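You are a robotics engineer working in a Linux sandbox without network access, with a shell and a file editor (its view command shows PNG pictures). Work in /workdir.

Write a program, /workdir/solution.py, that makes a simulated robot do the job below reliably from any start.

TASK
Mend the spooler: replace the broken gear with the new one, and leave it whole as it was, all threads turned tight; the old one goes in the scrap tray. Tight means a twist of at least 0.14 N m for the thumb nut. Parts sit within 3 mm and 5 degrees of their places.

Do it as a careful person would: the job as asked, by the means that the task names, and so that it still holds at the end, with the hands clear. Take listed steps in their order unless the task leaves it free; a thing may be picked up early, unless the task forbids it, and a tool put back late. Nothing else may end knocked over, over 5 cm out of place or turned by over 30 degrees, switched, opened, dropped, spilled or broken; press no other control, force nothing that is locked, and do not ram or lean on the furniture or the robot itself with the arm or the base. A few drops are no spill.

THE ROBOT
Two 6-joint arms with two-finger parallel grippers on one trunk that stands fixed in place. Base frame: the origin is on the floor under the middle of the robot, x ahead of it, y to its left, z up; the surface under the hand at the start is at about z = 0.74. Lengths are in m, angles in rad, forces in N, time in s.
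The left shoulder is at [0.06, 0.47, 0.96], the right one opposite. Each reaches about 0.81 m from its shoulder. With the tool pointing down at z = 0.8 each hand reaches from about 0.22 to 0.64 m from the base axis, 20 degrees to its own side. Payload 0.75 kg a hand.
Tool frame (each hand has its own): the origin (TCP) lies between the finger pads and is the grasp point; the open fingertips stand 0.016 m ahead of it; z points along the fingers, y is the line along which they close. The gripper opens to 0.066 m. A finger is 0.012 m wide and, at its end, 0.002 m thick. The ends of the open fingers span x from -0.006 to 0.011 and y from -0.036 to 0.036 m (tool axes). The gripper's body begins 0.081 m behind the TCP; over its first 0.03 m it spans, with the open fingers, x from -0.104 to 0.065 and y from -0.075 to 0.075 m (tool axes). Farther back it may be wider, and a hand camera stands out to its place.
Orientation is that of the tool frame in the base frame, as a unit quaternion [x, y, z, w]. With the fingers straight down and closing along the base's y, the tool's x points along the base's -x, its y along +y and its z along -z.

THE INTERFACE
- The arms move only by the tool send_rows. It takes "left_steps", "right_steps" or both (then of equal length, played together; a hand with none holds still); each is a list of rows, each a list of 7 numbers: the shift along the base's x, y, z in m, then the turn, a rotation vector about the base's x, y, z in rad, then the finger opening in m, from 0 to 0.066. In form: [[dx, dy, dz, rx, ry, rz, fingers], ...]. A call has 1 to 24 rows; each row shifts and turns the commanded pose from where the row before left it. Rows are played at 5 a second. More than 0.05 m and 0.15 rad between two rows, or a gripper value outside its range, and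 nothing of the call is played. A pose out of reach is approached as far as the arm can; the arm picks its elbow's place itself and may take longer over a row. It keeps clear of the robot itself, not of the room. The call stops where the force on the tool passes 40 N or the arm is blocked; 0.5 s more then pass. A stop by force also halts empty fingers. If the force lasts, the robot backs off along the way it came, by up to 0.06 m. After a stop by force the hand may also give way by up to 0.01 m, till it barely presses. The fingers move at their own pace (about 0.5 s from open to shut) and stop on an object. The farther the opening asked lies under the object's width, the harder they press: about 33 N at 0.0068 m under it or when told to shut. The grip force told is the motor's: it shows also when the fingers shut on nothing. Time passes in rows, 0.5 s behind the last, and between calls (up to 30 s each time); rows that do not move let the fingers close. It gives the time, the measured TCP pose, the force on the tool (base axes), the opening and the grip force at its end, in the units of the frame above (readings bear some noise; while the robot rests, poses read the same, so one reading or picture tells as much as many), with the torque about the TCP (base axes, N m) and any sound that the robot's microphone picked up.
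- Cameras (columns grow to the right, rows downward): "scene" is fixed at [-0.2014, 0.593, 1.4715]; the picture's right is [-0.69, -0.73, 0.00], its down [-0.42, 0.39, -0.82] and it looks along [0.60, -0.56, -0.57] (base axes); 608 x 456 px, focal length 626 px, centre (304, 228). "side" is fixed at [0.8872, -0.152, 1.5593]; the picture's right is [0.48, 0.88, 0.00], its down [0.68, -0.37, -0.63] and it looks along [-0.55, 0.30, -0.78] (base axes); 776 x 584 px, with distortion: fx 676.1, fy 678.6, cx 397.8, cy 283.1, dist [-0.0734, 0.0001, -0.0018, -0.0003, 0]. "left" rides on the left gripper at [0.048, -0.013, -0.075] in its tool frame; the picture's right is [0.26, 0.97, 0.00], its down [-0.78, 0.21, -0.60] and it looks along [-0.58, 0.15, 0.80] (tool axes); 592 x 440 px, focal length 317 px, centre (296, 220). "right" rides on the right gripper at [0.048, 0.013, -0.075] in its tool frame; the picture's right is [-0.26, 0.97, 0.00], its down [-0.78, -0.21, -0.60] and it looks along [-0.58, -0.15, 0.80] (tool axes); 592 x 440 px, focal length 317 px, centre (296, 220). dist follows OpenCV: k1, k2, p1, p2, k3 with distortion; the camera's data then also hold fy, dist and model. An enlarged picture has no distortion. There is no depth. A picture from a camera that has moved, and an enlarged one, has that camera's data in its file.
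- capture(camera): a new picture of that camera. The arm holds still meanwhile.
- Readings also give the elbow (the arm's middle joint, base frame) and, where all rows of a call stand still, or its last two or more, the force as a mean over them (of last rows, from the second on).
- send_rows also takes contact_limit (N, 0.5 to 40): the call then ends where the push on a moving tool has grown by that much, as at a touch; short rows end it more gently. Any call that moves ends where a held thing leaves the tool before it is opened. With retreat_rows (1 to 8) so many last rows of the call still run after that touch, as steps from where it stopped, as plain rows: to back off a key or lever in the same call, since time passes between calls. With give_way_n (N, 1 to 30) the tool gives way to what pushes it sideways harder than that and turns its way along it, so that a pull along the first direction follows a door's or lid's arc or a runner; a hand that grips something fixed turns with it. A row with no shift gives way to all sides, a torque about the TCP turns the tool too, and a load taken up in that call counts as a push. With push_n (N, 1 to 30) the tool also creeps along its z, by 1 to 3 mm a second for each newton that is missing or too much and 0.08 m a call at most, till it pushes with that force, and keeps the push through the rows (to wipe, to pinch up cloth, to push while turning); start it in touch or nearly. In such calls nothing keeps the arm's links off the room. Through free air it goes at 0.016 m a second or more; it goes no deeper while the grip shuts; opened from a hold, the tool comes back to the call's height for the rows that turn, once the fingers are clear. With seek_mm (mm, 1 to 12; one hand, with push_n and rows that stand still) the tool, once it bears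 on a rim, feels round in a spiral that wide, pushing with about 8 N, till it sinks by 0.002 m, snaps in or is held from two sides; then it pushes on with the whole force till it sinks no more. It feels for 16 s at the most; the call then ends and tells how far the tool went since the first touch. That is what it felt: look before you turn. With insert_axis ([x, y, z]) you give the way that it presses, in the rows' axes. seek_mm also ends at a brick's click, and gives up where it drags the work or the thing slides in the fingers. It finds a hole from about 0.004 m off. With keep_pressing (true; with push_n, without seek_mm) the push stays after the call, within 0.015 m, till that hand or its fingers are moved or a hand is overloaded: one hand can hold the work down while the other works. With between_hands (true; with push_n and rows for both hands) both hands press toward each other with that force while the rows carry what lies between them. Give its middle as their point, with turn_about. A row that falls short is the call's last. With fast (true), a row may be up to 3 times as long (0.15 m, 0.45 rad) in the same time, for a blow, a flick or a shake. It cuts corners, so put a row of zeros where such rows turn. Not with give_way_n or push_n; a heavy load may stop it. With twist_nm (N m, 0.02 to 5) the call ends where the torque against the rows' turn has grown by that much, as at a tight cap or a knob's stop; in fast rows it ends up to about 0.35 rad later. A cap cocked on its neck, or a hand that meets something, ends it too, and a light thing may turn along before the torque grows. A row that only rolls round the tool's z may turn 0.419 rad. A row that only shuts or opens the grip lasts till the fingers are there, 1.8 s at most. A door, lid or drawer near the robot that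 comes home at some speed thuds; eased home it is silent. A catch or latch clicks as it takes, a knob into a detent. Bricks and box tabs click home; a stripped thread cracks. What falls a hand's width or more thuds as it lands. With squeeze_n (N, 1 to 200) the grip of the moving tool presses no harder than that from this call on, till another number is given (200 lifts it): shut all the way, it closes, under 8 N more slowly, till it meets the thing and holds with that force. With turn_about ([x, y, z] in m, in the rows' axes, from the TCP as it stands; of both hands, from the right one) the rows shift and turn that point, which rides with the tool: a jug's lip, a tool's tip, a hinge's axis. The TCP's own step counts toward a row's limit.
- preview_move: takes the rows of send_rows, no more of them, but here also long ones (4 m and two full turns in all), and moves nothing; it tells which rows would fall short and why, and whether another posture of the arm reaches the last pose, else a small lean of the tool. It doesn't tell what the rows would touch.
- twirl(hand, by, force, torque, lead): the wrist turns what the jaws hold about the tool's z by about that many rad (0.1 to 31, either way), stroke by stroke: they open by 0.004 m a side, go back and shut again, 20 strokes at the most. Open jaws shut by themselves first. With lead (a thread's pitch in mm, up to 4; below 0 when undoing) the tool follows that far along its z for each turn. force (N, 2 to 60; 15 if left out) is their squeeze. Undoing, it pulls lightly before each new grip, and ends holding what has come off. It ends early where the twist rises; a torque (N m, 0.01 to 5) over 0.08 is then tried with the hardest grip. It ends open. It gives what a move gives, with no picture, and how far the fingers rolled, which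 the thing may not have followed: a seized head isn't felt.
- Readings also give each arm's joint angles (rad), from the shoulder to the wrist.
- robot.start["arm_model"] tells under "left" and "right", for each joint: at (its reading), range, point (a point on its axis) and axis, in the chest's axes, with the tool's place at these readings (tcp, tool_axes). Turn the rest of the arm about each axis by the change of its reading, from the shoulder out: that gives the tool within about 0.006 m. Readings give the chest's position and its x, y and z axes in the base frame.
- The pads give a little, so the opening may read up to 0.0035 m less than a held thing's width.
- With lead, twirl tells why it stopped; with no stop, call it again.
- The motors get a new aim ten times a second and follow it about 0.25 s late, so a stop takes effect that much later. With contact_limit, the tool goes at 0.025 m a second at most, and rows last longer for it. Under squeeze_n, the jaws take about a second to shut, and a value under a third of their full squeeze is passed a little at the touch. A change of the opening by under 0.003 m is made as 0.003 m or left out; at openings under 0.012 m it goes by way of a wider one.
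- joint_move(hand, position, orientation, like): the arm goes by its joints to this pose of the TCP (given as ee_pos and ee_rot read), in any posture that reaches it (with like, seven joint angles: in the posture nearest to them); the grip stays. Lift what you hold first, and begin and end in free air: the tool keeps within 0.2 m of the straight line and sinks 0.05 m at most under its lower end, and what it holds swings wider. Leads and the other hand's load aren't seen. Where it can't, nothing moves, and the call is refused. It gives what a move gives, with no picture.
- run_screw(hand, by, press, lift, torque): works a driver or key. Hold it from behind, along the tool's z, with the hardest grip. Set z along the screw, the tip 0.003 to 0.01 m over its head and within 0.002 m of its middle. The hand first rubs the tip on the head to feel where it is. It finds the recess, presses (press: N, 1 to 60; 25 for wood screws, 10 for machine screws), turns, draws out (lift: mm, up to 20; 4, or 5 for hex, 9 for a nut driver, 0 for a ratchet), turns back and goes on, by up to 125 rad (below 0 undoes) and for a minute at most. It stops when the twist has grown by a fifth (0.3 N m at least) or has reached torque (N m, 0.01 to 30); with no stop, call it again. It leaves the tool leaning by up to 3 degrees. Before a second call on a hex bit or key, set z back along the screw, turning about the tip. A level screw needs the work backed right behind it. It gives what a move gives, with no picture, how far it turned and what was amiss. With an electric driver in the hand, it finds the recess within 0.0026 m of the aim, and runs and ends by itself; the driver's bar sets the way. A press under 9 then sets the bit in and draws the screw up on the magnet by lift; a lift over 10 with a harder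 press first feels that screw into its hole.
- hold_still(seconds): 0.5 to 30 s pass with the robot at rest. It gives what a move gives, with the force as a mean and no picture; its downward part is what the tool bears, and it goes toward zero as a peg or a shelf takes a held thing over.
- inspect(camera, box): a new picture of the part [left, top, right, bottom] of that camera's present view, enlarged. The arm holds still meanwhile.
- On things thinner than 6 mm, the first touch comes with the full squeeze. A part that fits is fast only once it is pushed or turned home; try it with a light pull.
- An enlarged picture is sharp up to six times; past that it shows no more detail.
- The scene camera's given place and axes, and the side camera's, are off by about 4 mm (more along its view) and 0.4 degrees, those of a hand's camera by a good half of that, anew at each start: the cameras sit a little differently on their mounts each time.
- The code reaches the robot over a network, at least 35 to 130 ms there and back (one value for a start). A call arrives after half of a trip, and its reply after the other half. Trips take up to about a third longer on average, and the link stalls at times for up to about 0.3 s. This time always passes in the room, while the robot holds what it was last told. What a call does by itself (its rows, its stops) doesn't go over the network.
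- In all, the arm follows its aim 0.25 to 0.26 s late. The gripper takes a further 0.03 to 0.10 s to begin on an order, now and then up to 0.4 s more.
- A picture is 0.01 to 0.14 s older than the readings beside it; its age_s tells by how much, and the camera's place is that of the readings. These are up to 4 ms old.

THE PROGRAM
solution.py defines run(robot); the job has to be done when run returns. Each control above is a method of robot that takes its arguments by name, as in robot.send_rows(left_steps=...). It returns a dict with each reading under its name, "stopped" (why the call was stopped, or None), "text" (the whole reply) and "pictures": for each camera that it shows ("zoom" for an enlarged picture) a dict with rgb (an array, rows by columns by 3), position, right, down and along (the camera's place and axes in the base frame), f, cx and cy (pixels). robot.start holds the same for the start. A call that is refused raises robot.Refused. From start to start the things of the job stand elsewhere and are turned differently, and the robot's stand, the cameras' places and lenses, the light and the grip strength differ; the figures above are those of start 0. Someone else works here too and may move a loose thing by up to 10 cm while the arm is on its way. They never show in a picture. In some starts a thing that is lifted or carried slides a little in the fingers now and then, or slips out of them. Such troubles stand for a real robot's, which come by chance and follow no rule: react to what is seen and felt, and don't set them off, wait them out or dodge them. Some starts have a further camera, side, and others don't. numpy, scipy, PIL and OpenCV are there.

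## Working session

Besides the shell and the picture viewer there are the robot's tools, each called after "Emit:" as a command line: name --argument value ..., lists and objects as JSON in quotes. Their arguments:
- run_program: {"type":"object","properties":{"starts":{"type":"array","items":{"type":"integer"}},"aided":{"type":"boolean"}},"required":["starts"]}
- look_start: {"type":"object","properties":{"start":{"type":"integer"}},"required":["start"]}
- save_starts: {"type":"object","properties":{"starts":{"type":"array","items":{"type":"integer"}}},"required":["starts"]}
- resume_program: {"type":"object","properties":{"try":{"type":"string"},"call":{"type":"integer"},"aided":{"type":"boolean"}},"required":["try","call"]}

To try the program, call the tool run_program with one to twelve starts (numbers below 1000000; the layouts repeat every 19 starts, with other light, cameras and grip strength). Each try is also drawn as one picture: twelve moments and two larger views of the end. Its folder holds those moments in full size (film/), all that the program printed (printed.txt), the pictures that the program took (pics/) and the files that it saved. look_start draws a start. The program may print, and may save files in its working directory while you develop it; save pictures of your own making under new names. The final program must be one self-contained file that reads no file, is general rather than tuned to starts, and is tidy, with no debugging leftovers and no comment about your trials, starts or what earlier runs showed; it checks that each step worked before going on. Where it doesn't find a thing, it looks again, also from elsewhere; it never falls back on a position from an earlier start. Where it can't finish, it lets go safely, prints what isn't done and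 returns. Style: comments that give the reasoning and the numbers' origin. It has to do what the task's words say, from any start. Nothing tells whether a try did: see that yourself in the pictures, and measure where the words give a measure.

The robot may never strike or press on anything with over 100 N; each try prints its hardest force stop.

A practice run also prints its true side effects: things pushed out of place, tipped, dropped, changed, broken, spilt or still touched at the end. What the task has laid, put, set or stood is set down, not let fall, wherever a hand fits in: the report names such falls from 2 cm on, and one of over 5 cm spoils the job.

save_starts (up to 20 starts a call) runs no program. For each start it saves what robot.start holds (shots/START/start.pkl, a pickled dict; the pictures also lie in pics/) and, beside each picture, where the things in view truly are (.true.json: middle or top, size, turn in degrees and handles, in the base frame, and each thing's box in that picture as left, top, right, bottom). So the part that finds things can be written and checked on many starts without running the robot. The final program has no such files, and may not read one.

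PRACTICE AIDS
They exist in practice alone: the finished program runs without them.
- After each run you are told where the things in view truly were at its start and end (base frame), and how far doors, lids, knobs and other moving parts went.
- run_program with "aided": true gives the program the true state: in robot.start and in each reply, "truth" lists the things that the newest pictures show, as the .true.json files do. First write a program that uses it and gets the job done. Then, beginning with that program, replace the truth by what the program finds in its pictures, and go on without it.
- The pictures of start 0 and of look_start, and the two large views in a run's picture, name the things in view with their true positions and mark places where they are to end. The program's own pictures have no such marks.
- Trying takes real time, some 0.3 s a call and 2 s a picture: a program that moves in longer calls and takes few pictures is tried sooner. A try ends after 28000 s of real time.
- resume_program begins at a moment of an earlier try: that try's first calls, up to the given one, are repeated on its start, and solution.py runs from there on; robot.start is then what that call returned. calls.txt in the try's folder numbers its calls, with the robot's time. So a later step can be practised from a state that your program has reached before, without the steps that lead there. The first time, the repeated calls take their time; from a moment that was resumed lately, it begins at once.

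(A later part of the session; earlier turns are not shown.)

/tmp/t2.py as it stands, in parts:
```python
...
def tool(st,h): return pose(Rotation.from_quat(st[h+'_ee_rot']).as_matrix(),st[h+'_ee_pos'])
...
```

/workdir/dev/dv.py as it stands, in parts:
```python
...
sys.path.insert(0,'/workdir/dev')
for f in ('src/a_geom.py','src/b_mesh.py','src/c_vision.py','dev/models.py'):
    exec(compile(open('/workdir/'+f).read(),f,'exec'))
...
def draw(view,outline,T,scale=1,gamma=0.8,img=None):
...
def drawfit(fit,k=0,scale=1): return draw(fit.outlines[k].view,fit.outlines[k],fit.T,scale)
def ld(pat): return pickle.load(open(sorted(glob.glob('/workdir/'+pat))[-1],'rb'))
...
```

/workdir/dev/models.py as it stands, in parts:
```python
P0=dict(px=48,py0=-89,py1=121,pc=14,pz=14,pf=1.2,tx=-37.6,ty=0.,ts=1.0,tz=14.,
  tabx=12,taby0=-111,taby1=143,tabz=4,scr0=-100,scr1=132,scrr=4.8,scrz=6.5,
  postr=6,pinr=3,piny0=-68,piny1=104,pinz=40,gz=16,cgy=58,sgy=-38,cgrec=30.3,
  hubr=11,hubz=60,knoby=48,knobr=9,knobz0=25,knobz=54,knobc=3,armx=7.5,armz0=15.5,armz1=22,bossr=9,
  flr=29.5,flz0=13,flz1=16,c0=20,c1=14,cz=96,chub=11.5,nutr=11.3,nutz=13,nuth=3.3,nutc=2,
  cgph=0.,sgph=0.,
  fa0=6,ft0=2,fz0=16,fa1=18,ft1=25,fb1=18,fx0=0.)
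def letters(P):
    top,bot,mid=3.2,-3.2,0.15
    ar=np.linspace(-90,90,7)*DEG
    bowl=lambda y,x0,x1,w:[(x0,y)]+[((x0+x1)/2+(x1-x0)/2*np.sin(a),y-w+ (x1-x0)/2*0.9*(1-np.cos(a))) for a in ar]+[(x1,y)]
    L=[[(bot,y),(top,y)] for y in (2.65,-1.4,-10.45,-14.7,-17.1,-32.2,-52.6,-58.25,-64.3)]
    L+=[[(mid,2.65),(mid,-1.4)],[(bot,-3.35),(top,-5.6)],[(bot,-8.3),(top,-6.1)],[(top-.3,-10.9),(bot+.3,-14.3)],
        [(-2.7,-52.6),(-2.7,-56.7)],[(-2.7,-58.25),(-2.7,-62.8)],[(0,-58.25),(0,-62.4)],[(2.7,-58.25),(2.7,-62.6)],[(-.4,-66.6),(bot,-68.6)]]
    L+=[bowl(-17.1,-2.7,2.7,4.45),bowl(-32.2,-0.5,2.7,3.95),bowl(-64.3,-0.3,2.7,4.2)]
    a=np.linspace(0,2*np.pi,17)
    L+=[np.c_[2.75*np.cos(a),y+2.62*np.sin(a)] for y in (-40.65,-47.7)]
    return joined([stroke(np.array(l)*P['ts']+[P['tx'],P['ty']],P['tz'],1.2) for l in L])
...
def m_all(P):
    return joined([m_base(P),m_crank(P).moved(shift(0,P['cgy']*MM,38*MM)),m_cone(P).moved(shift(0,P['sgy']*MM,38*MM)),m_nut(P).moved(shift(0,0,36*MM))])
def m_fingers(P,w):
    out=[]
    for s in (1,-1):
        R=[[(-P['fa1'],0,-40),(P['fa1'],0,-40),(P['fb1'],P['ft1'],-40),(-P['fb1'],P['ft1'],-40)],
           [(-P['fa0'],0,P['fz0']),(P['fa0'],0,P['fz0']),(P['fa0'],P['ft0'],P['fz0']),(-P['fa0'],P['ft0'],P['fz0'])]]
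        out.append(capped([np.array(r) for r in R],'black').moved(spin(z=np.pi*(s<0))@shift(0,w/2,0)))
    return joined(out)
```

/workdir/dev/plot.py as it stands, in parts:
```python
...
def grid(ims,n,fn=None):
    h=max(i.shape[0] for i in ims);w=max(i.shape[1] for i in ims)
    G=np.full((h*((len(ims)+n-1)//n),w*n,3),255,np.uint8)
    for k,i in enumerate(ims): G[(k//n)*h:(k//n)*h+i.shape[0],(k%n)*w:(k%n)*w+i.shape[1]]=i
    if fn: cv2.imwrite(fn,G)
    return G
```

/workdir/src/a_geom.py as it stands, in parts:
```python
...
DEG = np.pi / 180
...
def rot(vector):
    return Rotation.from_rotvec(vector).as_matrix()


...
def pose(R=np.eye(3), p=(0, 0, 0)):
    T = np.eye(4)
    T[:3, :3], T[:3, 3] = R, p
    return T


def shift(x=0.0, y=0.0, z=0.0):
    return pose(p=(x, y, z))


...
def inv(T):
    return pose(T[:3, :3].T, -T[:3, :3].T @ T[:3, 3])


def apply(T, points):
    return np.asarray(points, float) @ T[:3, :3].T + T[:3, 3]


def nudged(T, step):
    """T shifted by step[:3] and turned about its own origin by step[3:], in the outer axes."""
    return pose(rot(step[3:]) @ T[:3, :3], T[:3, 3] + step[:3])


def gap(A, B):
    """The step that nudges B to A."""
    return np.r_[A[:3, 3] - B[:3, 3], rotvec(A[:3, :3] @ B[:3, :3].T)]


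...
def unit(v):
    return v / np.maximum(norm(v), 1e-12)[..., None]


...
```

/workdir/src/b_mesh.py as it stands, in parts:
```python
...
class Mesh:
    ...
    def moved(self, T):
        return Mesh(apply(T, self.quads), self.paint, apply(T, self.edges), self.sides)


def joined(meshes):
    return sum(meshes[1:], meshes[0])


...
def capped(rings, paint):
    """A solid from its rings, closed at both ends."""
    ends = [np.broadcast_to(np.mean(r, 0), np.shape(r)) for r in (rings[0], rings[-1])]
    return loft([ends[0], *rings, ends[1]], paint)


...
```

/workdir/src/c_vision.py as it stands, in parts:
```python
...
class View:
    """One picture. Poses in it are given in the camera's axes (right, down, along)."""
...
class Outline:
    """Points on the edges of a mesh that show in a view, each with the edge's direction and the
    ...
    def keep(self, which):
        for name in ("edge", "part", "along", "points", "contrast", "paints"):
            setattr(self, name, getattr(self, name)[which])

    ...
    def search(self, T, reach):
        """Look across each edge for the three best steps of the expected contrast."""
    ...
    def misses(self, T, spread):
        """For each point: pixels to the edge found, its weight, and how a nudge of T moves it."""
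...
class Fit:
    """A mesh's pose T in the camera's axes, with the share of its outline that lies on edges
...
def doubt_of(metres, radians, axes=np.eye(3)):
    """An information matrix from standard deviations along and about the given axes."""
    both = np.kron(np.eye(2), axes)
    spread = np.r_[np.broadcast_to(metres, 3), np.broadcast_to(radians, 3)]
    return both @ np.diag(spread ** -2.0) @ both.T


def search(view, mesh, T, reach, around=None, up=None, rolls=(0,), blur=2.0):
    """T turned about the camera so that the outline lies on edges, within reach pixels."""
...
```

```bash
cd /workdir; python3 - <<'E'
import re
s=open('dev/models.py').read()
i=s.index('def m_fingers')
s=s[:i]+'''PF=dict(xa0=-2.3,xb0=6.7,za0=20.6,zb0=21.7,y0=0.4,t0=1.0,xa1=-15.5,xb1=19,y1=5.2,t1=19,xo1=19,z1=-34.)
def m_fingers(P,w):
    out=[]
    for s in (1,-1):
        tip=[(P['xa0'],P['y0'],P['za0']),(P['xb0'],P['y0'],P['zb0']),(P['xb0'],P['y0']+P['t0'],P['zb0']),(P['xa0'],P['y0']+P['t0'],P['za0'])]
        root=[(P['xa1'],P['y1'],P['z1']),(P['xb1'],P['y1'],P['z1']),(P['xo1'],P['y1']+P['t1'],P['z1']),(P['xa1'],P['y1']+P['t1'],P['z1'])]
        R=[np.array(r)*[1,s,1]+[0,s*w*500,0] for r in (root,tip)]
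        out.append(capped([r[::s] for r in R],'black'))
    return joined(out)
def m_knuckles(w):
    out=[]
    for s in (1,-1):
        R=[[(xa,y,z),(xb,y,z),(xb,y+22,z),(xa,y+22,z)] for xa,xb,y,z in ((-22,21,7,-60),(-20,27,6.5,-50),(-18,26,6,-43),(-16,20,5,-33))]
        R=[np.array(r)*[1,s,1]+[0,s*w*500,0] for r in R]
        out.append(capped([r[::s] for r in R],'black'))
    return joined(out)
'''
open('dev/models.py','w').write(s)
E
cat > /tmp/a.py <<'E'
exec(open('/workdir/dev/dv.py').read())
XN=pickle.load(open('dev/XN.pkl','rb'))
G=[];sets=[]
for st in (8,16,4,2,27,31):
    c,am,shots=ld(f'runs/009_start{st}/shots.pkl')
    for b in (0,4):
        h=shots[b][1];vs=[View(s[3]) for s in shots[b:b+4]]
        sets.append((st,h,vs))
W=(.066,.044,.022)
# joint fit over several openings: a single mount per set
def fitset(P,h,vs,T,reaches=(12,8,4,2),ret=False):
    prior=inv(XN[h]);doubt=doubt_of(.003,.3*DEG)
    # prior is on the camera pose; T origin is TCP, fine
    for reach in reaches:
        O=[Outline(v,m_fingers(P,w),T,m_knuckles(w).moved(T),up=-T[:3,2]) for v,w in zip(vs,W)]
        for o in O:
            o.keep((o.paints==0).any(1));o.search(T,reach+1)
        for spread in np.geomspace(reach,max(reach/3,1.),5):
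            A=doubt.copy();b=doubt@gap(prior,T)
            for o in O:
                m,w,J=o.misses(T,spread);w=w/(2*spread)**2;A+=J.T@(J*w[:,None]);b+=J.T@(w*m)
            T=nudged(T,np.linalg.solve(A,b))
    return T,O
P=dict(PF);names=[n for n in P if n!='z1']
Ts=[inv(XN[h]) for _,h,_ in sets]
for it,re in enumerate([(14,8,4),(6,4),(4,3),(3,2),(2,),(2,),(2,)]):
    H=np.eye(len(names))/2.**2;bb=np.zeros(len(names))
    M={w:m_fingers(P,w) for w in W};D={w:[(m_fingers({**P,n:P[n]+.01},w).edges-M[w].edges)/.01 for n in names] for w in W}
    sup=[];OO=[]
    for k,(st,h,vs) in enumerate(sets):
        T,O=fitset(P,h,vs,Ts[k],re);Ts[k]=T;OO.append(O)
        doubt=doubt_of(.003,.3*DEG);n=6+len(names);A=np.zeros((n,n));A[:6,:6]=doubt;c=np.zeros(n);c[:6]=doubt@gap(inv(XN[h]),T)
        for o,w_ in zip(O,W):
            m,w,J=o.misses(T,max(re[-1]/2,1.))
            Jp=np.array([((d[o.edge,0]*(1-o.part[:,None])+d[o.edge,1]*o.part[:,None])@T[:3,:3].T*J[:,:3]).sum(1) for d in D[w_]]).T
            J=np.c_[J,Jp];sup.append(w.mean());w=w/4;A+=J.T@(J*w[:,None]);c+=J.T@(w*m)
        K=A[6:,:6]@np.linalg.inv(A[:6,:6]);H+=A[6:,6:]-K@A[:6,6:];bb+=c[6:]-K@c[:6]
    d=np.linalg.solve(H,bb)
    for n,x in zip(names,d):P[n]+=x
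    print(np.mean(sup).round(3),np.abs(d).max().round(2))
sd=np.sqrt(np.diag(np.linalg.inv(H)))
print(' '.join(f'{n}={P[n]:.2f}({s:.2f})' for n,s in zip(names,sd)))
for (st,h,vs),T in zip(sets,Ts):
    g=gap(inv(T),XN[h]);print(st,h,g[:3]*1000,g[3:]/DEG)
pickle.dump((P,{(st,h):inv(T) for (st,h,_),T in zip(sets,Ts)}),open('/tmp/fing.pkl','wb'))
grid([draw(o.view,o,Ts[k]) for k in (1,2,5) for o in OO[k]],3,'/tmp/v.png')
E
python3 /tmp/a.py
```

```text
0.634 4.16
0.889 1.35
0.89 0.32
0.869 0.26
0.869 0.24
0.869 0.25
0.869 0.31
xa0=-1.91(0.66) xb0=7.96(0.66) za0=16.31(0.21) zb0=16.58(0.22) y0=0.00(0.03) t0=1.73(0.11) xa1=-19.91(0.66) xb1=20.38(1.97) y1=5.00(0.04) t1=19.18(0.18) xo1=18.09(0.66)
8 right [ 0.92  -0.719  2.514] [ 0.193 -0.015  0.204]
8 left [ 0.498  0.052 -3.804] [-0.104 -0.082 -0.074]
16 right [-3.542  1.628  1.893] [0.273 0.1   0.083]
16 left [-0.793  1.491  2.963] [-0.206  0.163 -0.164]
4 left [ 1.561  0.359 -3.413] [-0.136  0.255 -0.012]
4 right [1.82  0.677 0.09 ] [-0.056  0.092  0.062]
2 left [-1.463  3.8    4.113] [ 0.125 -0.118  0.107]
2 right [0.558 1.118 0.735] [-0.047  0.044  0.25 ]
27 right [ 1.38  -0.412  0.165] [ 0.129 -0.024  0.103]
27 left [ 1.523  0.047 -1.096] [ 0.016 -0.191 -0.169]
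31 left [-0.865  1.724  1.683] [-0.052 -0.012 -0.321]
31 right [-2.43   0.531  3.757] [ 0.125 -0.185  0.129]
```

View /tmp/v.png

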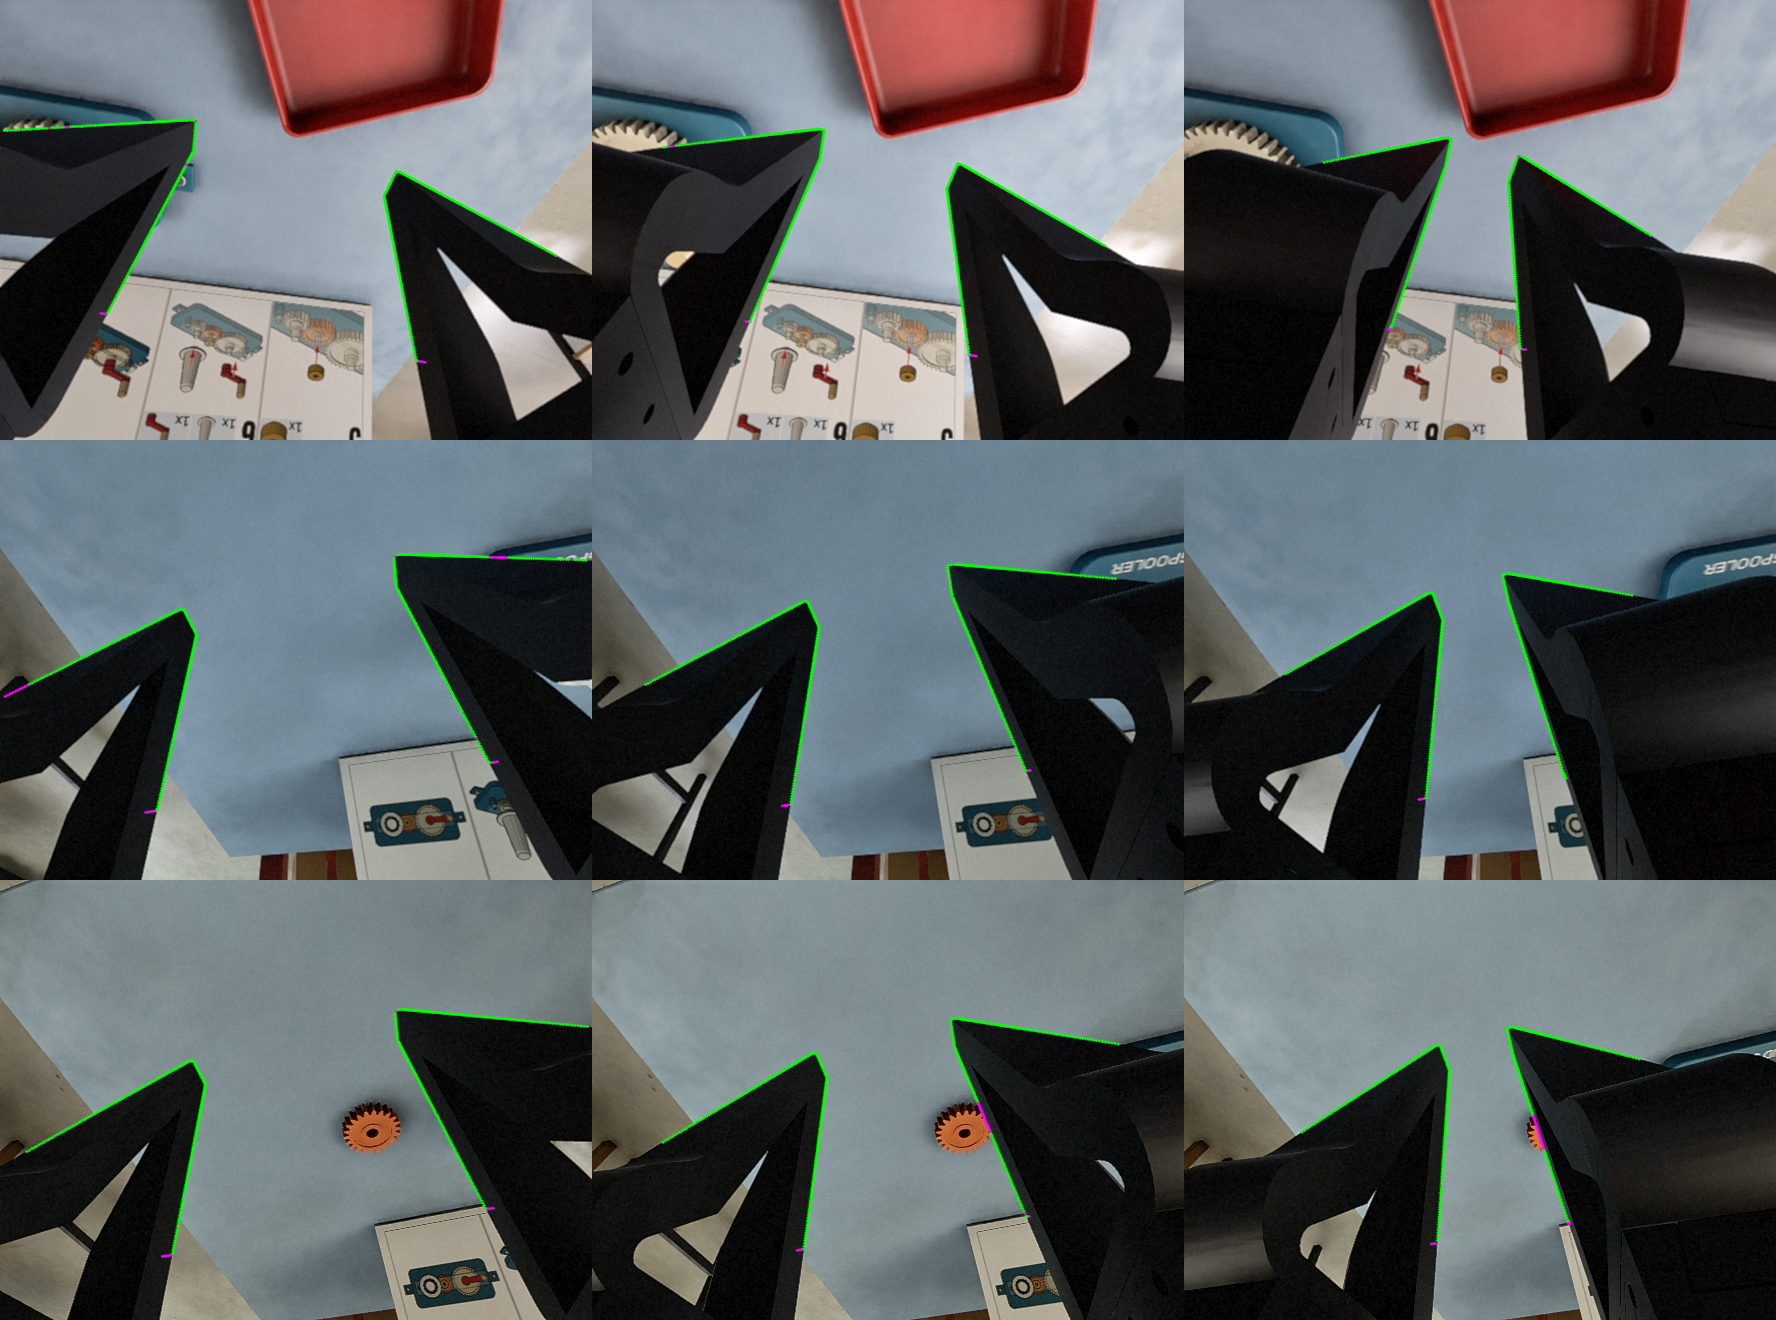

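```bash
cd /workdir; python3 - <<'E'
import pickle
P,X=pickle.load(open('/tmp/fing.pkl','rb'));pickle.dump((P,X),open('dev/fing.pkl','wb'))
s=open('dev/models.py').read()
s=s.replace("PF=dict(xa0=-2.3,xb0=6.7,za0=20.6,zb0=21.7,y0=0.4,t0=1.0,xa1=-15.5,xb1=19,y1=5.2,t1=19,xo1=19,z1=-34.)","PF=dict(xa0=-1.9,xb0=8.0,za0=16.3,zb0=16.6,y0=0.,t0=1.73,xa1=-19.9,xb1=20.4,y1=5.0,t1=19.2,xo1=18.1,z1=-34.)")
s=s.replace("def letters(P):","""P0.update(px=47.5,py0=-87.6,py1=119.8,pc=13.8,pz=12.84,pf=0.1,tx=-37.87,ty=0.98,tz=14.15,tabx=11.74,taby0=-109.5,taby1=141.8,tabz=4.56,postr=5.9,pinr=3.0,piny0=-67.9,piny1=103.9,pinz=38.9,cgrec=30.27,hubr=10.87,hubz=59.3,knoby=47.9,knobr=9,knobz0=25,knobz=53.9,knobc=3,armx=6.6,armz0=15.8,bossr=9.07,flr=29.1,flz0=13.84,flz1=15.8,c0=18.7,c1=12.06,chub=11.1,nutr=10.77,nutz=12.3,nuth=3.22,nutc=3.6,cgph=0,sgph=11.3)
def letters(P):""")
open('dev/models.py','w').write(s)
E
cat > /tmp/a.py <<'E'
exec(open('/workdir/dev/dv.py').read())
XN=pickle.load(open('dev/XN.pkl','rb'));_,XT=pickle.load(open('dev/fing.pkl','rb'))
M=m_all(P0);out={};ims=[]
for st in (8,16,4,2,27,31):
    c,am,shots=ld(f'runs/009_start{st}/shots.pkl')
    B=shift(c[0],c[1],.74);R=[];E=np.eye(4)
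    for tag,h,_,p in shots[8:]:
        v=View(p);X=XT[st,h];tool=v.camera@inv(XN[h])
        T0=inv(tool@X)@B
        ar=(m_fingers(PF,.066)+m_knuckles(.066)).moved(inv(X))
        T,sc=search(v,M,T0,60,ar,T0[:3,2],np.array([-6,-3,0,3,6])*DEG)
        f=Fit([v],M,T,T,doubt_of(.03,.15),ar,T[:3,2],(10,6,4,2,2))
        R.append((h,tool,X,f.T,f.information,f.support,f.count))
        g=gap(B@inv(f.T)@inv(X),tool)
        print(st,round(sc,2),round(f.support,2),int(f.count),(g[:3]*1000).round(1),(g[3:]/DEG).round(2),(np.sqrt(np.diag(np.linalg.inv(f.information)))*[1e3,1e3,1e3,57,57,57]).round(2)) if st in(8,2) else 0
        if st==2: ims.append(drawfit(f)[::,::])
    out[st]=(B,am,R)
pickle.dump(out,open('dev/k009.pkl','wb'))
grid(ims[::2][:9],3,'/tmp/v.png')
E
time python3 /tmp/a.py
```

```text
8 0.49 0.57 520 [ 0.9 -2.  -1.5] [ 2.44 -2.56 -2.83] [0.14 0.18 0.34 0.13 0.2  0.11]
8 0.57 0.6 589 [ 1.3 -1.7 -1.5] [ 2.2  -2.57 -3.1 ] [0.15 0.18 0.38 0.2  0.23 0.11]
8 0.58 0.59 588 [ 1.2 -1.8 -1.3] [ 2.18 -2.58 -3.04] [0.14 0.17 0.35 0.19 0.21 0.1 ]
8 0.63 0.6 565 [ 1.7 -1.5 -1.5] [ 2.08 -2.47 -3.26] [0.14 0.15 0.32 0.19 0.21 0.09]
8 0.5 0.56 468 [-1.6 -3.9 -1.4] [ 2.42 -2.83 -3.27] [0.2  0.19 0.38 0.17 0.18 0.14]
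8 0.49 0.57 579 [ 0.9 -1.3 -2.5] [ 2.28 -2.8  -2.88] [0.12 0.16 0.46 0.13 0.1  0.12]
8 0.59 0.61 648 [ 0.5 -0.5 -3.1] [ 1.87 -2.99 -3.04] [0.13 0.19 0.53 0.32 0.17 0.13]
8 0.58 0.59 625 [-1.6 -3.1 -2.4] [ 2.43 -3.05 -3.43] [0.1  0.14 0.36 0.19 0.09 0.08]
8 0.66 0.62 656 [ 0.3 -1.9 -2.6] [ 2.42 -2.84 -2.76] [0.11 0.17 0.53 0.26 0.17 0.12]
8 0.57 0.56 576 [ 1.1 -1.6 -0.8] [ 1.98 -2.57 -3.1 ] [0.14 0.16 0.51 0.16 0.19 0.11]
8 0.52 0.55 486 [-0.4 -2.8 -1.5] [ 2.26 -2.61 -3.39] [0.17 0.18 0.33 0.17 0.2  0.11]
8 0.56 0.57 551 [ 1.3 -0.9 -0.7] [ 2.25 -2.46 -3.23] [0.17 0.19 0.35 0.17 0.22 0.11]
8 0.58 0.55 569 [ 1.3 -0.8 -1. ] [ 2.16 -2.5  -3.06] [0.17 0.21 0.37 0.21 0.19 0.1 ]
8 0.63 0.56 542 [ 0.3 -1.6 -2.7] [ 2.31 -2.8  -3.11] [0.11 0.22 0.42 0.28 0.14 0.12]
8 0.68 0.58 623 [ 1.2 -0.6 -2.7] [ 2.08 -2.68 -3.12] [0.11 0.21 0.37 0.22 0.13 0.1 ]
8 0.69 0.6 615 [ 1.2 -1.4 -2.8] [ 2.35 -2.68 -2.93] [0.11 0.23 0.39 0.28 0.13 0.11]
8 0.53 0.5 452 [-1.1 -1.7 -1.5] [ 2.25 -2.46 -3.8 ] [0.18 0.17 0.31 0.16 0.18 0.13]
8 0.5 0.58 517 [ 1.3 -1.6 -1.3] [ 2.28 -2.46 -2.98] [0.13 0.16 0.31 0.16 0.2  0.1 ]
8 0.54 0.59 583 [ 1.5 -1.5 -1.4] [ 2.17 -2.46 -3.12] [0.14 0.16 0.33 0.18 0.21 0.1 ]
8 0.48 0.55 477 [-1.  -3.2 -1.5] [ 2.39 -2.75 -3.27] [0.18 0.17 0.31 0.15 0.19 0.11]
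8 0.53 0.58 568 [ 1.2 -1.8 -1.4] [ 2.33 -2.51 -2.84] [0.14 0.18 0.35 0.18 0.22 0.11]
8 0.44 0.55 510 [ 1.3 -1.9 -1.6] [ 2.35 -2.54 -2.8 ] [0.14 0.19 0.34 0.13 0.2  0.11]
2 0.54 0.61 616 [ 1.4 -6.9 -1.4] [-2.14  1.23  1.73] [0.13 0.16 0.26 0.13 0.17 0.08]
2 0.6 0.62 558 [ 2.3 -4.9 -3. ] [-2.4   1.02  2.  ] [0.1  0.15 0.22 0.13 0.12 0.08]
2 0.53 0.61 595 [ 2.6 -6.4 -0.5] [-2.04  1.1   1.87] [0.16 0.19 0.33 0.16 0.18 0.09]
2 0.52 0.61 597 [ 1.9 -6.1 -0.5] [-2.11  1.28  1.85] [0.15 0.17 0.25 0.13 0.17 0.08]
2 0.55 0.55 429 [ 2.7 -4.4 -3.9] [-2.58  0.96  2.05] [0.12 0.18 0.35 0.13 0.14 0.1 ]
2 0.51 0.61 618 [ 2.2 -5.8 -0.4] [-2.26  1.35  1.98] [0.11 0.13 0.3  0.12 0.13 0.08]
2 0.47 0.59 575 [ 2.1 -5.4 -1. ] [-2.29  1.16  1.95] [0.11 0.13 0.33 0.13 0.1  0.09]
2 0.43 0.55 445 [ 1.8 -3.9 -3.3] [-2.67  0.86  2.01] [0.12 0.16 0.34 0.11 0.1  0.11]
2 0.54 0.64 683 [ 1.7 -6.1 -1.8] [-2.17  1.12  1.82] [0.1  0.16 0.37 0.13 0.11 0.09]
2 0.54 0.58 512 [ 1.6 -5.7 -1.3] [-2.27  1.13  1.82] [0.13 0.17 0.35 0.12 0.13 0.1 ]
2 0.58 0.61 607 [ 2.1 -6.2 -0.7] [-2.17  1.23  1.78] [0.13 0.16 0.24 0.13 0.17 0.08]
2 0.51 0.62 614 [ 1.9 -6.3 -0.7] [-2.09  1.18  1.89] [0.11 0.16 0.25 0.16 0.14 0.08]
2 0.41 0.62 625 [ 2.  -6.6 -1.2] [-1.86  0.99  1.99] [0.09 0.17 0.31 0.2  0.14 0.1 ]
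2 0.41 0.62 557 [ 2.3 -6.8 -1.9] [-1.92  0.91  1.79] [0.1  0.18 0.34 0.2  0.14 0.12]
2 0.23 0.26 234 [  4.1 -10.9   6.3] [-2.19  6.41  1.84] [0.29 0.44 0.91 0.54 0.28 0.27]
2 0.41 0.65 600 [-0.7 -9.3 -2.8] [-2.07  1.04  1.48] [0.1  0.19 0.36 0.21 0.13 0.11]
2 0.48 0.61 563 [ 3.3 -4.7 -3.7] [-2.6   0.61  1.84] [0.11 0.18 0.25 0.21 0.14 0.08]
2 0.55 0.6 534 [ 2.6 -5.2 -0.4] [-2.23  1.25  2.01] [0.16 0.17 0.32 0.17 0.17 0.08]
2 0.54 0.61 621 [ 2.1 -6.2 -0.7] [-2.1   1.27  1.92] [0.15 0.17 0.28 0.13 0.17 0.08]
2 0.61 0.62 648 [ 2.4 -5.9 -1.9] [-2.21  1.02  2.03] [0.12 0.16 0.25 0.15 0.17 0.08]
2 0.59 0.62 634 [ 2.1 -6.2 -0.6] [-2.04  1.21  1.91] [0.16 0.18 0.3  0.14 0.18 0.09]
2 0.54 0.6 530 [ 2.6 -6.4 -0.5] [-1.99  1.24  1.98] [0.17 0.19 0.38 0.19 0.19 0.09]
real	0m49.209s
user	0m48.337s
sys	0m1.031s
```

View /tmp/v.png

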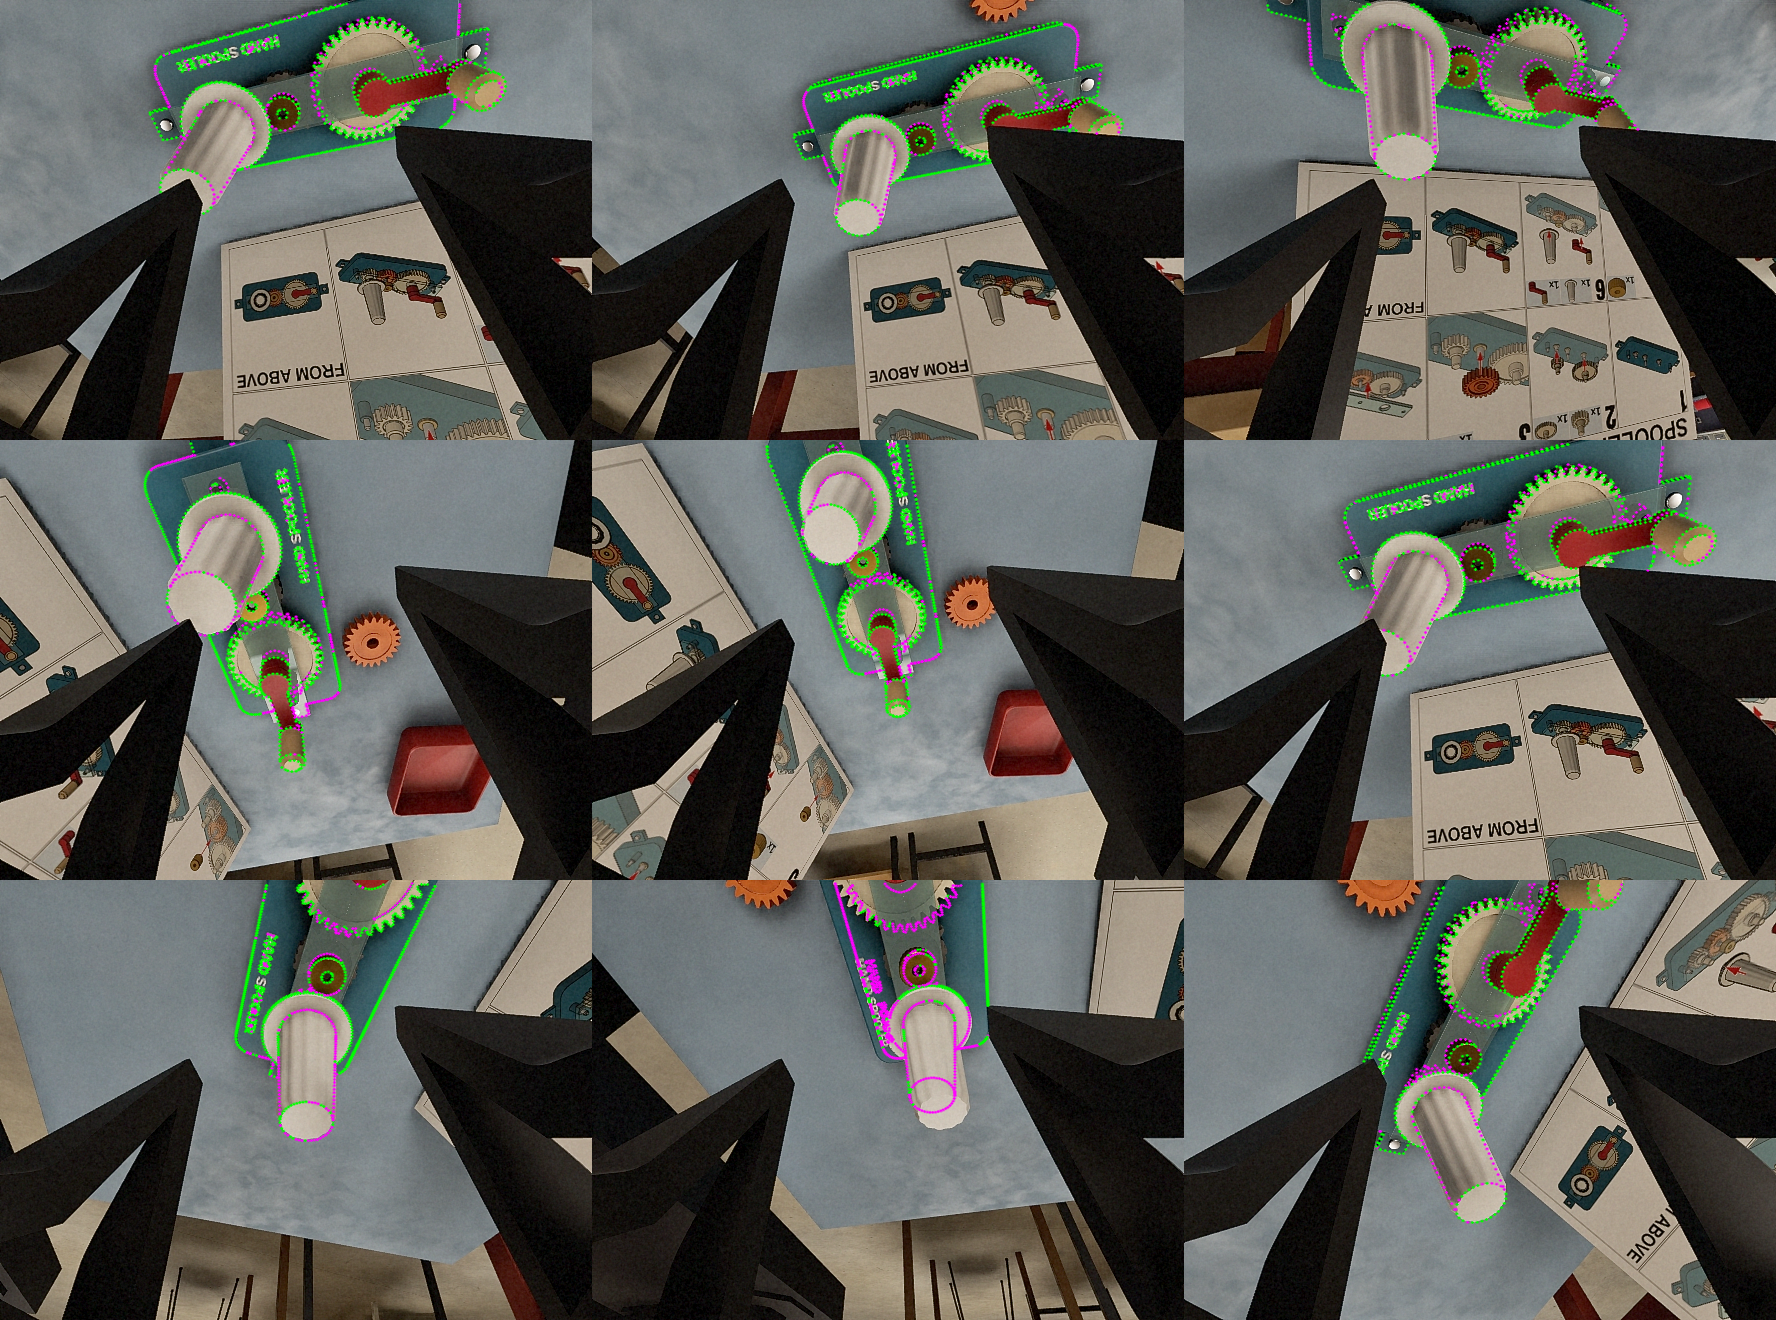

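```bash
cd /workdir; cat > dev/kin2.py <<'E'
exec(open('/workdir/dev/dv.py').read())
J6=[0,1,3,4,5,6]
class Chain:
    def __init__(s,m):
        s.at=np.array(m['at'])[J6];s.ax=unit(np.array(m['axis'])[J6]);s.pt=np.array(m['point'])[J6]+[0,0,0.96]
        s.T0=pose(Rotation.from_matrix(np.array(m['tool_axes']).T).as_matrix(),np.array(m['tcp'])+[0,0,0.96])
        s.rng=np.array(m['range'])[J6]
    def fk(s,q,jac=False):
        A=np.eye(4);ax=[];pt=[]
        for i in range(6):
            ax.append(A[:3,:3]@s.ax[i]);pt.append(apply(A,s.pt[i]))
            R=rot(s.ax[i]*(q[i]-s.at[i]));A=A@pose(R,s.pt[i]-R@s.pt[i])
        T=A@s.T0
        if not jac: return T
        return T,np.array([np.r_[np.cross(a,T[:3,3]-p),a] for a,p in zip(ax,pt)]).T
    def ik(s,T,q):
        q=q.copy()
        for _ in range(60):
            F,J=s.fk(q,True);e=gap(T,F)
            if np.abs(e).max()<1e-7:break
            d=np.linalg.solve(J.T@J+1e-7*np.eye(6),J.T@e);q+=d*min(1,0.3/np.abs(d).max())
        return q
E
cat > /tmp/a.py <<'E'
exec(open('/workdir/dev/kin2.py').read())
from scipy.optimize import least_squares
D=pickle.load(open('dev/k009.pkl','rb'))
for st,(B,am,R) in D.items():
    h=R[0][0];C=Chain(am[h]);q=C.at;Q=[]
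    if st==8: print(C.rng,C.at,C.ax,C.pt)
    for r in R: q=C.ik(r[1],q);Q.append(q)
    Q=np.array(Q);ok=[i for i,r in enumerate(R) if r[5]>0.45]
    def res(x,raw=False):
        o=[]
        for i in ok:
            _,tool,X,T,inf,_,_=R[i]
            F=C.fk(Q[i]+x[:6]);cam=F@nudged(X,x[9:15])
            Bq=shift(*x[6:9])@B
            if raw: o.append(gap(Bq@inv(T)@inv(nudged(X,x[9:15])),F));continue
            o+=list(np.linalg.cholesky(np.linalg.inv(np.linalg.inv(inf)+np.diag([1e-8]*3+[1e-6]*3))).T@gap(inv(cam)@Bq,T))
        if raw: return np.array(o)
        return np.r_[o,x[:6]/.05,x[6:9]/.001,x[9:12]/.0007,x[12:]/.004]
    s=least_squares(res,np.zeros(15),x_scale=1e-3)
    r=res(s.x,True)
    print(st,h,len(ok),'dq deg',(s.x[:6]/DEG).round(2),'B',(s.x[6:9]*1e3).round(1),'X',(s.x[9:12]*1e3).round(1),(s.x[12:]/DEG).round(2),'chi',np.std(s.fun).round(2),'rms',(r.std(0)*[1e3,1e3,1e3,57,57,57]).round(2))
    if st in(8,16):
        for k,i in enumerate(ok): print('   ',Q[i].round(2),np.sign(Q[i]-Q[i-1]).astype(int),(r[k]*[1e3,1e3,1e3,57,57,57]).round(2))
E
time python3 /tmp/a.py
```

```text
[[-3.054  3.054]
 [-1.815  1.222]
 [ 0.035  3.107]
 [-3.054  3.054]
 [-1.833  2.199]
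 [-3.054  3.054]] [0.469 0.02  1.48  0.001 1.656 0.466] [[ 0.     0.    -1.   ]
 [ 0.452  0.892  0.   ]
 [ 0.452  0.892  0.   ]
 [-0.89   0.451 -0.071]
 [ 0.452  0.892 -0.001]
 [ 0.013 -0.005  1.   ]] [[0.06  0.47  0.912]
 [0.06  0.47  0.96 ]
 [0.118 0.441 1.259]
 [0.296 0.35  1.273]
 [0.385 0.305 1.28 ]
 [0.384 0.306 1.175]]
8 left 22 dq deg [ 0.92  0.58 -0.38 -3.36 -0.08 -1.18] B [2.3 1.5 0.5] X [ 0.3 -0.  -1.3] [-0.03 -0.02  0.  ] chi 1.22 rms [0.41 0.41 0.61 0.12 0.18 0.06]
    [ 0.93  0.47  1.35 -0.    1.32  0.93] [-1 -1  1  1 -1 -1] [-0.42 -1.04  0.38  0.35 -0.03  0.12]
    [ 0.97  0.38  1.51 -0.01  1.22  0.98] [ 1 -1  1 -1 -1  1] [-0.19 -0.47  0.04  0.25  0.01  0.09]
    [ 0.97  0.44  1.44 -0.01  1.27  0.98] [-1  1 -1  1  1  1] [-0.22 -0.65  0.42  0.23 -0.    0.07]
    [ 0.97  0.42  1.53 -0.01  1.21  0.97] [-1 -1  1  1 -1 -1] [ 0.17 -0.39  0.15  0.19  0.01  0.1 ]
    [ 0.97  0.26  1.74 -0.05  0.74  1.52] [-1 -1  1 -1 -1  1] [ 0.04 -0.68 -0.04  0.26 -0.03  0.12]
    [ 0.93  0.57  1.25 -0.02  1.33  1.97] [-1  1 -1  1  1  1] [-0.28 -0.01 -0.55  0.17 -0.32  0.05]
    [ 0.93  0.5   1.34 -0.02  1.35  2.5 ] [ 1 -1  1  1  1  1] [-1.27  0.72 -1.32 -0.2  -0.55 -0.09]
    [ 0.94  0.34  1.67 -0.03  0.82  2.53] [ 1 -1  1 -1 -1  1] [-0.72 -0.19 -0.91  0.25 -0.43  0.04]
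    [ 0.92  0.56  1.19 -0.02  1.41  2.49] [-1  1 -1  1  1 -1] [-1.21 -0.61 -0.65  0.27 -0.36 -0.03]
    [ 0.95  0.44  1.44 -0.02  1.29  1.74] [ 1 -1  1  1 -1 -1] [-0.63 -0.32  0.82 -0.03 -0.09  0.02]
    [ 0.94  0.2   1.82 -0.02  0.8   0.95] [-1 -1  1 -1 -1 -1] [ 0.28 -0.41 -0.21  0.12  0.06  0.1 ]
    [0.9  0.35 1.57 0.   1.21 0.37] [-1  1 -1  1  1 -1] [-0.32 -0.31  0.97  0.18 -0.05  0.05]
    [ 0.92  0.37  1.5   0.01  1.28 -0.13] [ 1  1 -1  1  1 -1] [-0.55 -0.36  0.73  0.12  0.    0.03]
    [ 0.89  0.37  1.52  0.02  1.13 -0.69] [-1  1  1  1 -1 -1] [-0.77 -0.92 -0.78  0.14 -0.27  0.05]
    [ 0.87  0.42  1.46  0.02  1.26 -0.71] [-1  1 -1 -1  1 -1] [-0.53 -0.31 -0.77 -0.04 -0.29  0.03]
    [ 0.87  0.42  1.4   0.02  1.32 -0.71] [ 1  1 -1 -1  1  1] [-0.62 -1.13 -0.88  0.2  -0.25  0.03]
    [0.85 0.21 1.89 0.05 0.72 0.02] [-1 -1  1  1 -1  1] [ 0.12  0.2   0.32  0.02 -0.04 -0.06]
    [ 0.93  0.48  1.38 -0.01  1.28  0.93] [ 1  1 -1 -1  1  1] [ 0.   -0.56  0.5   0.21  0.04  0.09]
    [ 0.95  0.44  1.44 -0.01  1.27  0.95] [ 1 -1  1  1 -1  1] [-0.01 -0.42  0.25  0.18  0.05  0.03]
    [ 0.96  0.25  1.74 -0.03  0.81  0.98] [ 1 -1  1 -1 -1  1] [-0.07 -0.6  -0.13  0.25  0.01  0.11]
    [ 0.94  0.43  1.39 -0.01  1.31  0.94] [-1  1 -1  1  1 -1] [-0.33 -0.82  0.26  0.28  0.04  0.12]
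    [ 0.94  0.47  1.34 -0.01  1.33  0.94] [-1  1 -1 -1  1 -1] [-0.06 -0.92  0.21  0.27  0.01  0.12]
16 left 22 dq deg [ 0.22  0.06 -0.49 -0.09 -0.35  0.62] B [ 1.9 -0.1 -0.6] X [-0.5  0.2 -0.9] [ 0.1   0.26 -0.01] chi 1.24 rms [0.22 0.44 0.89 0.21 0.07 0.06]
    [ 0.99  0.63  1.09 -0.01  1.43  0.99] [-1 -1  1 -1 -1 -1] [0.38 0.12 0.5  0.   0.11 0.01]
    [ 1.03  0.52  1.29 -0.01  1.3   1.03] [ 1 -1  1 -1 -1  1] [ 0.05  0.16  0.72 -0.05  0.08 -0.03]
    [ 1.03  0.59  1.19 -0.01  1.37  1.03] [-1  1 -1  1  1 -1] [ 0.02 -0.12  0.56 -0.03  0.12 -0.  ]
    [ 1.03  0.56  1.31 -0.01  1.3   1.03] [-1 -1  1  1 -1 -1] [ 0.08 -0.16  0.7  -0.09  0.18 -0.01]
    [ 1.02  0.39  1.54 -0.05  0.82  1.57] [-1 -1  1 -1 -1  1] [ 0.5  -0.41  0.58  0.09  0.15 -0.04]
    [ 0.98  0.75  0.94 -0.02  1.47  2.02] [-1  1 -1  1  1  1] [ 0.07  0.01 -1.41  0.25  0.01 -0.01]
    [ 0.99  0.66  1.06 -0.02  1.47  2.55] [ 1 -1  1  1 -1  1] [ 0.35  0.51 -1.89  0.03  0.02 -0.1 ]
    [ 0.99  0.47  1.47 -0.03  0.9   2.58] [ 1 -1  1 -1 -1  1] [ 0.1  -0.34 -0.76  0.19  0.06 -0.05]
    [ 0.97  0.74  0.88 -0.02  1.54  2.54] [-1  1 -1  1  1 -1] [ 0.33  0.17 -1.43  0.18  0.18 -0.01]
    [ 1.01  0.59  1.19 -0.02  1.4   1.8 ] [ 1 -1  1 -1 -1 -1] [ 0.24  0.05  1.13 -0.03  0.28 -0.02]
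    [ 1.    0.33  1.63 -0.03  0.87  1.01] [-1 -1  1 -1 -1 -1] [-0.02  0.06  0.29 -0.06  0.07  0.03]
    [0.96 0.48 1.36 0.   1.29 0.44] [-1  1 -1  1  1 -1] [-0.17  0.5   0.36 -0.09  0.06 -0.06]
    [ 0.98  0.51  1.28  0.    1.36 -0.07] [ 1  1 -1  1  1 -1] [ 0.16  1.23  0.3  -0.38  0.1  -0.08]
    [ 0.95  0.51  1.33  0.02  1.19 -0.63] [-1 -1  1  1 -1 -1] [ 0.37  0.76 -0.99 -0.4   0.02  0.  ]
    [ 0.93  0.55  1.25  0.02  1.35 -0.64] [-1  1 -1 -1  1 -1] [ 0.37  1.04 -1.59 -0.59 -0.05 -0.08]
    [ 0.93  0.57  1.17  0.02  1.41 -0.64] [ 1  1 -1 -1  1 -1] [ 0.2   0.88 -1.3  -0.4  -0.01 -0.03]
    [0.92 0.33 1.72 0.03 0.77 0.11] [-1 -1  1  1 -1  1] [-0.41  0.89 -0.36 -0.41  0.01 -0.24]
    [ 0.99  0.63  1.13 -0.01  1.38  0.98] [ 1  1 -1 -1  1  1] [ 0.39 -0.2   0.36  0.05  0.17  0.06]
    [ 1.01  0.59  1.2  -0.01  1.37  1.01] [ 1 -1  1  1 -1  1] [ 0.4   0.07  0.43 -0.06  0.12 -0.01]
    [ 1.01  0.39  1.54 -0.03  0.89  1.03] [ 1 -1  1 -1 -1  1] [ 0.3   0.24  0.35 -0.09  0.11  0.06]
    [ 1.    0.58  1.15 -0.01  1.41  1.  ] [-1  1 -1  1  1 -1] [ 0.32  0.19  0.54 -0.05  0.12  0.05]
    [ 0.99  0.63  1.07 -0.01  1.44  0.99] [-1  1 -1  1  1 -1] [0.44 0.14 0.3  0.03 0.09 0.04]
4 right 22 dq deg [-0.63 -0.44  0.57  2.17  0.04 -1.4 ] B [-1.3  2.9  0.9] X [-0.5 -0.  -1.1] [-0.09  0.27 -0.02] chi 0.84 rms [0.18 0.33 0.26 0.1  0.1  0.06]
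2 right 21 dq deg [ 0.18  0.92 -1.68 -0.67  3.22 -1.59] B [-4.5  1.2  4.4] X [-0.4 -0.1 -3.5] [-0.09  0.17 -0.01] chi 1.7 rms [0.31 0.37 0.47 0.09 0.09 0.07]
27 left 22 dq deg [ 0.78  0.36 -0.19 -3.43 -0.21 -1.19] B [2.9 2.7 0.4] X [ 0.4 -0.1 -0.3] [-0.07 -0.02  0.01] chi 1.37 rms [0.55 0.5  0.46 0.16 0.22 0.07]
31 right 22 dq deg [-0.16 -0.45  0.71  0.89 -1.26 -3.05] B [0.7 1.7 0.2] X [-0.4 -0.1 -0.3] [-0.06  0.18 -0.02] chi 0.92 rms [0.22 0.45 0.68 0.13 0.04 0.07]
real	0m4.204s
user	0m4.328s
sys	0m0.061s
```

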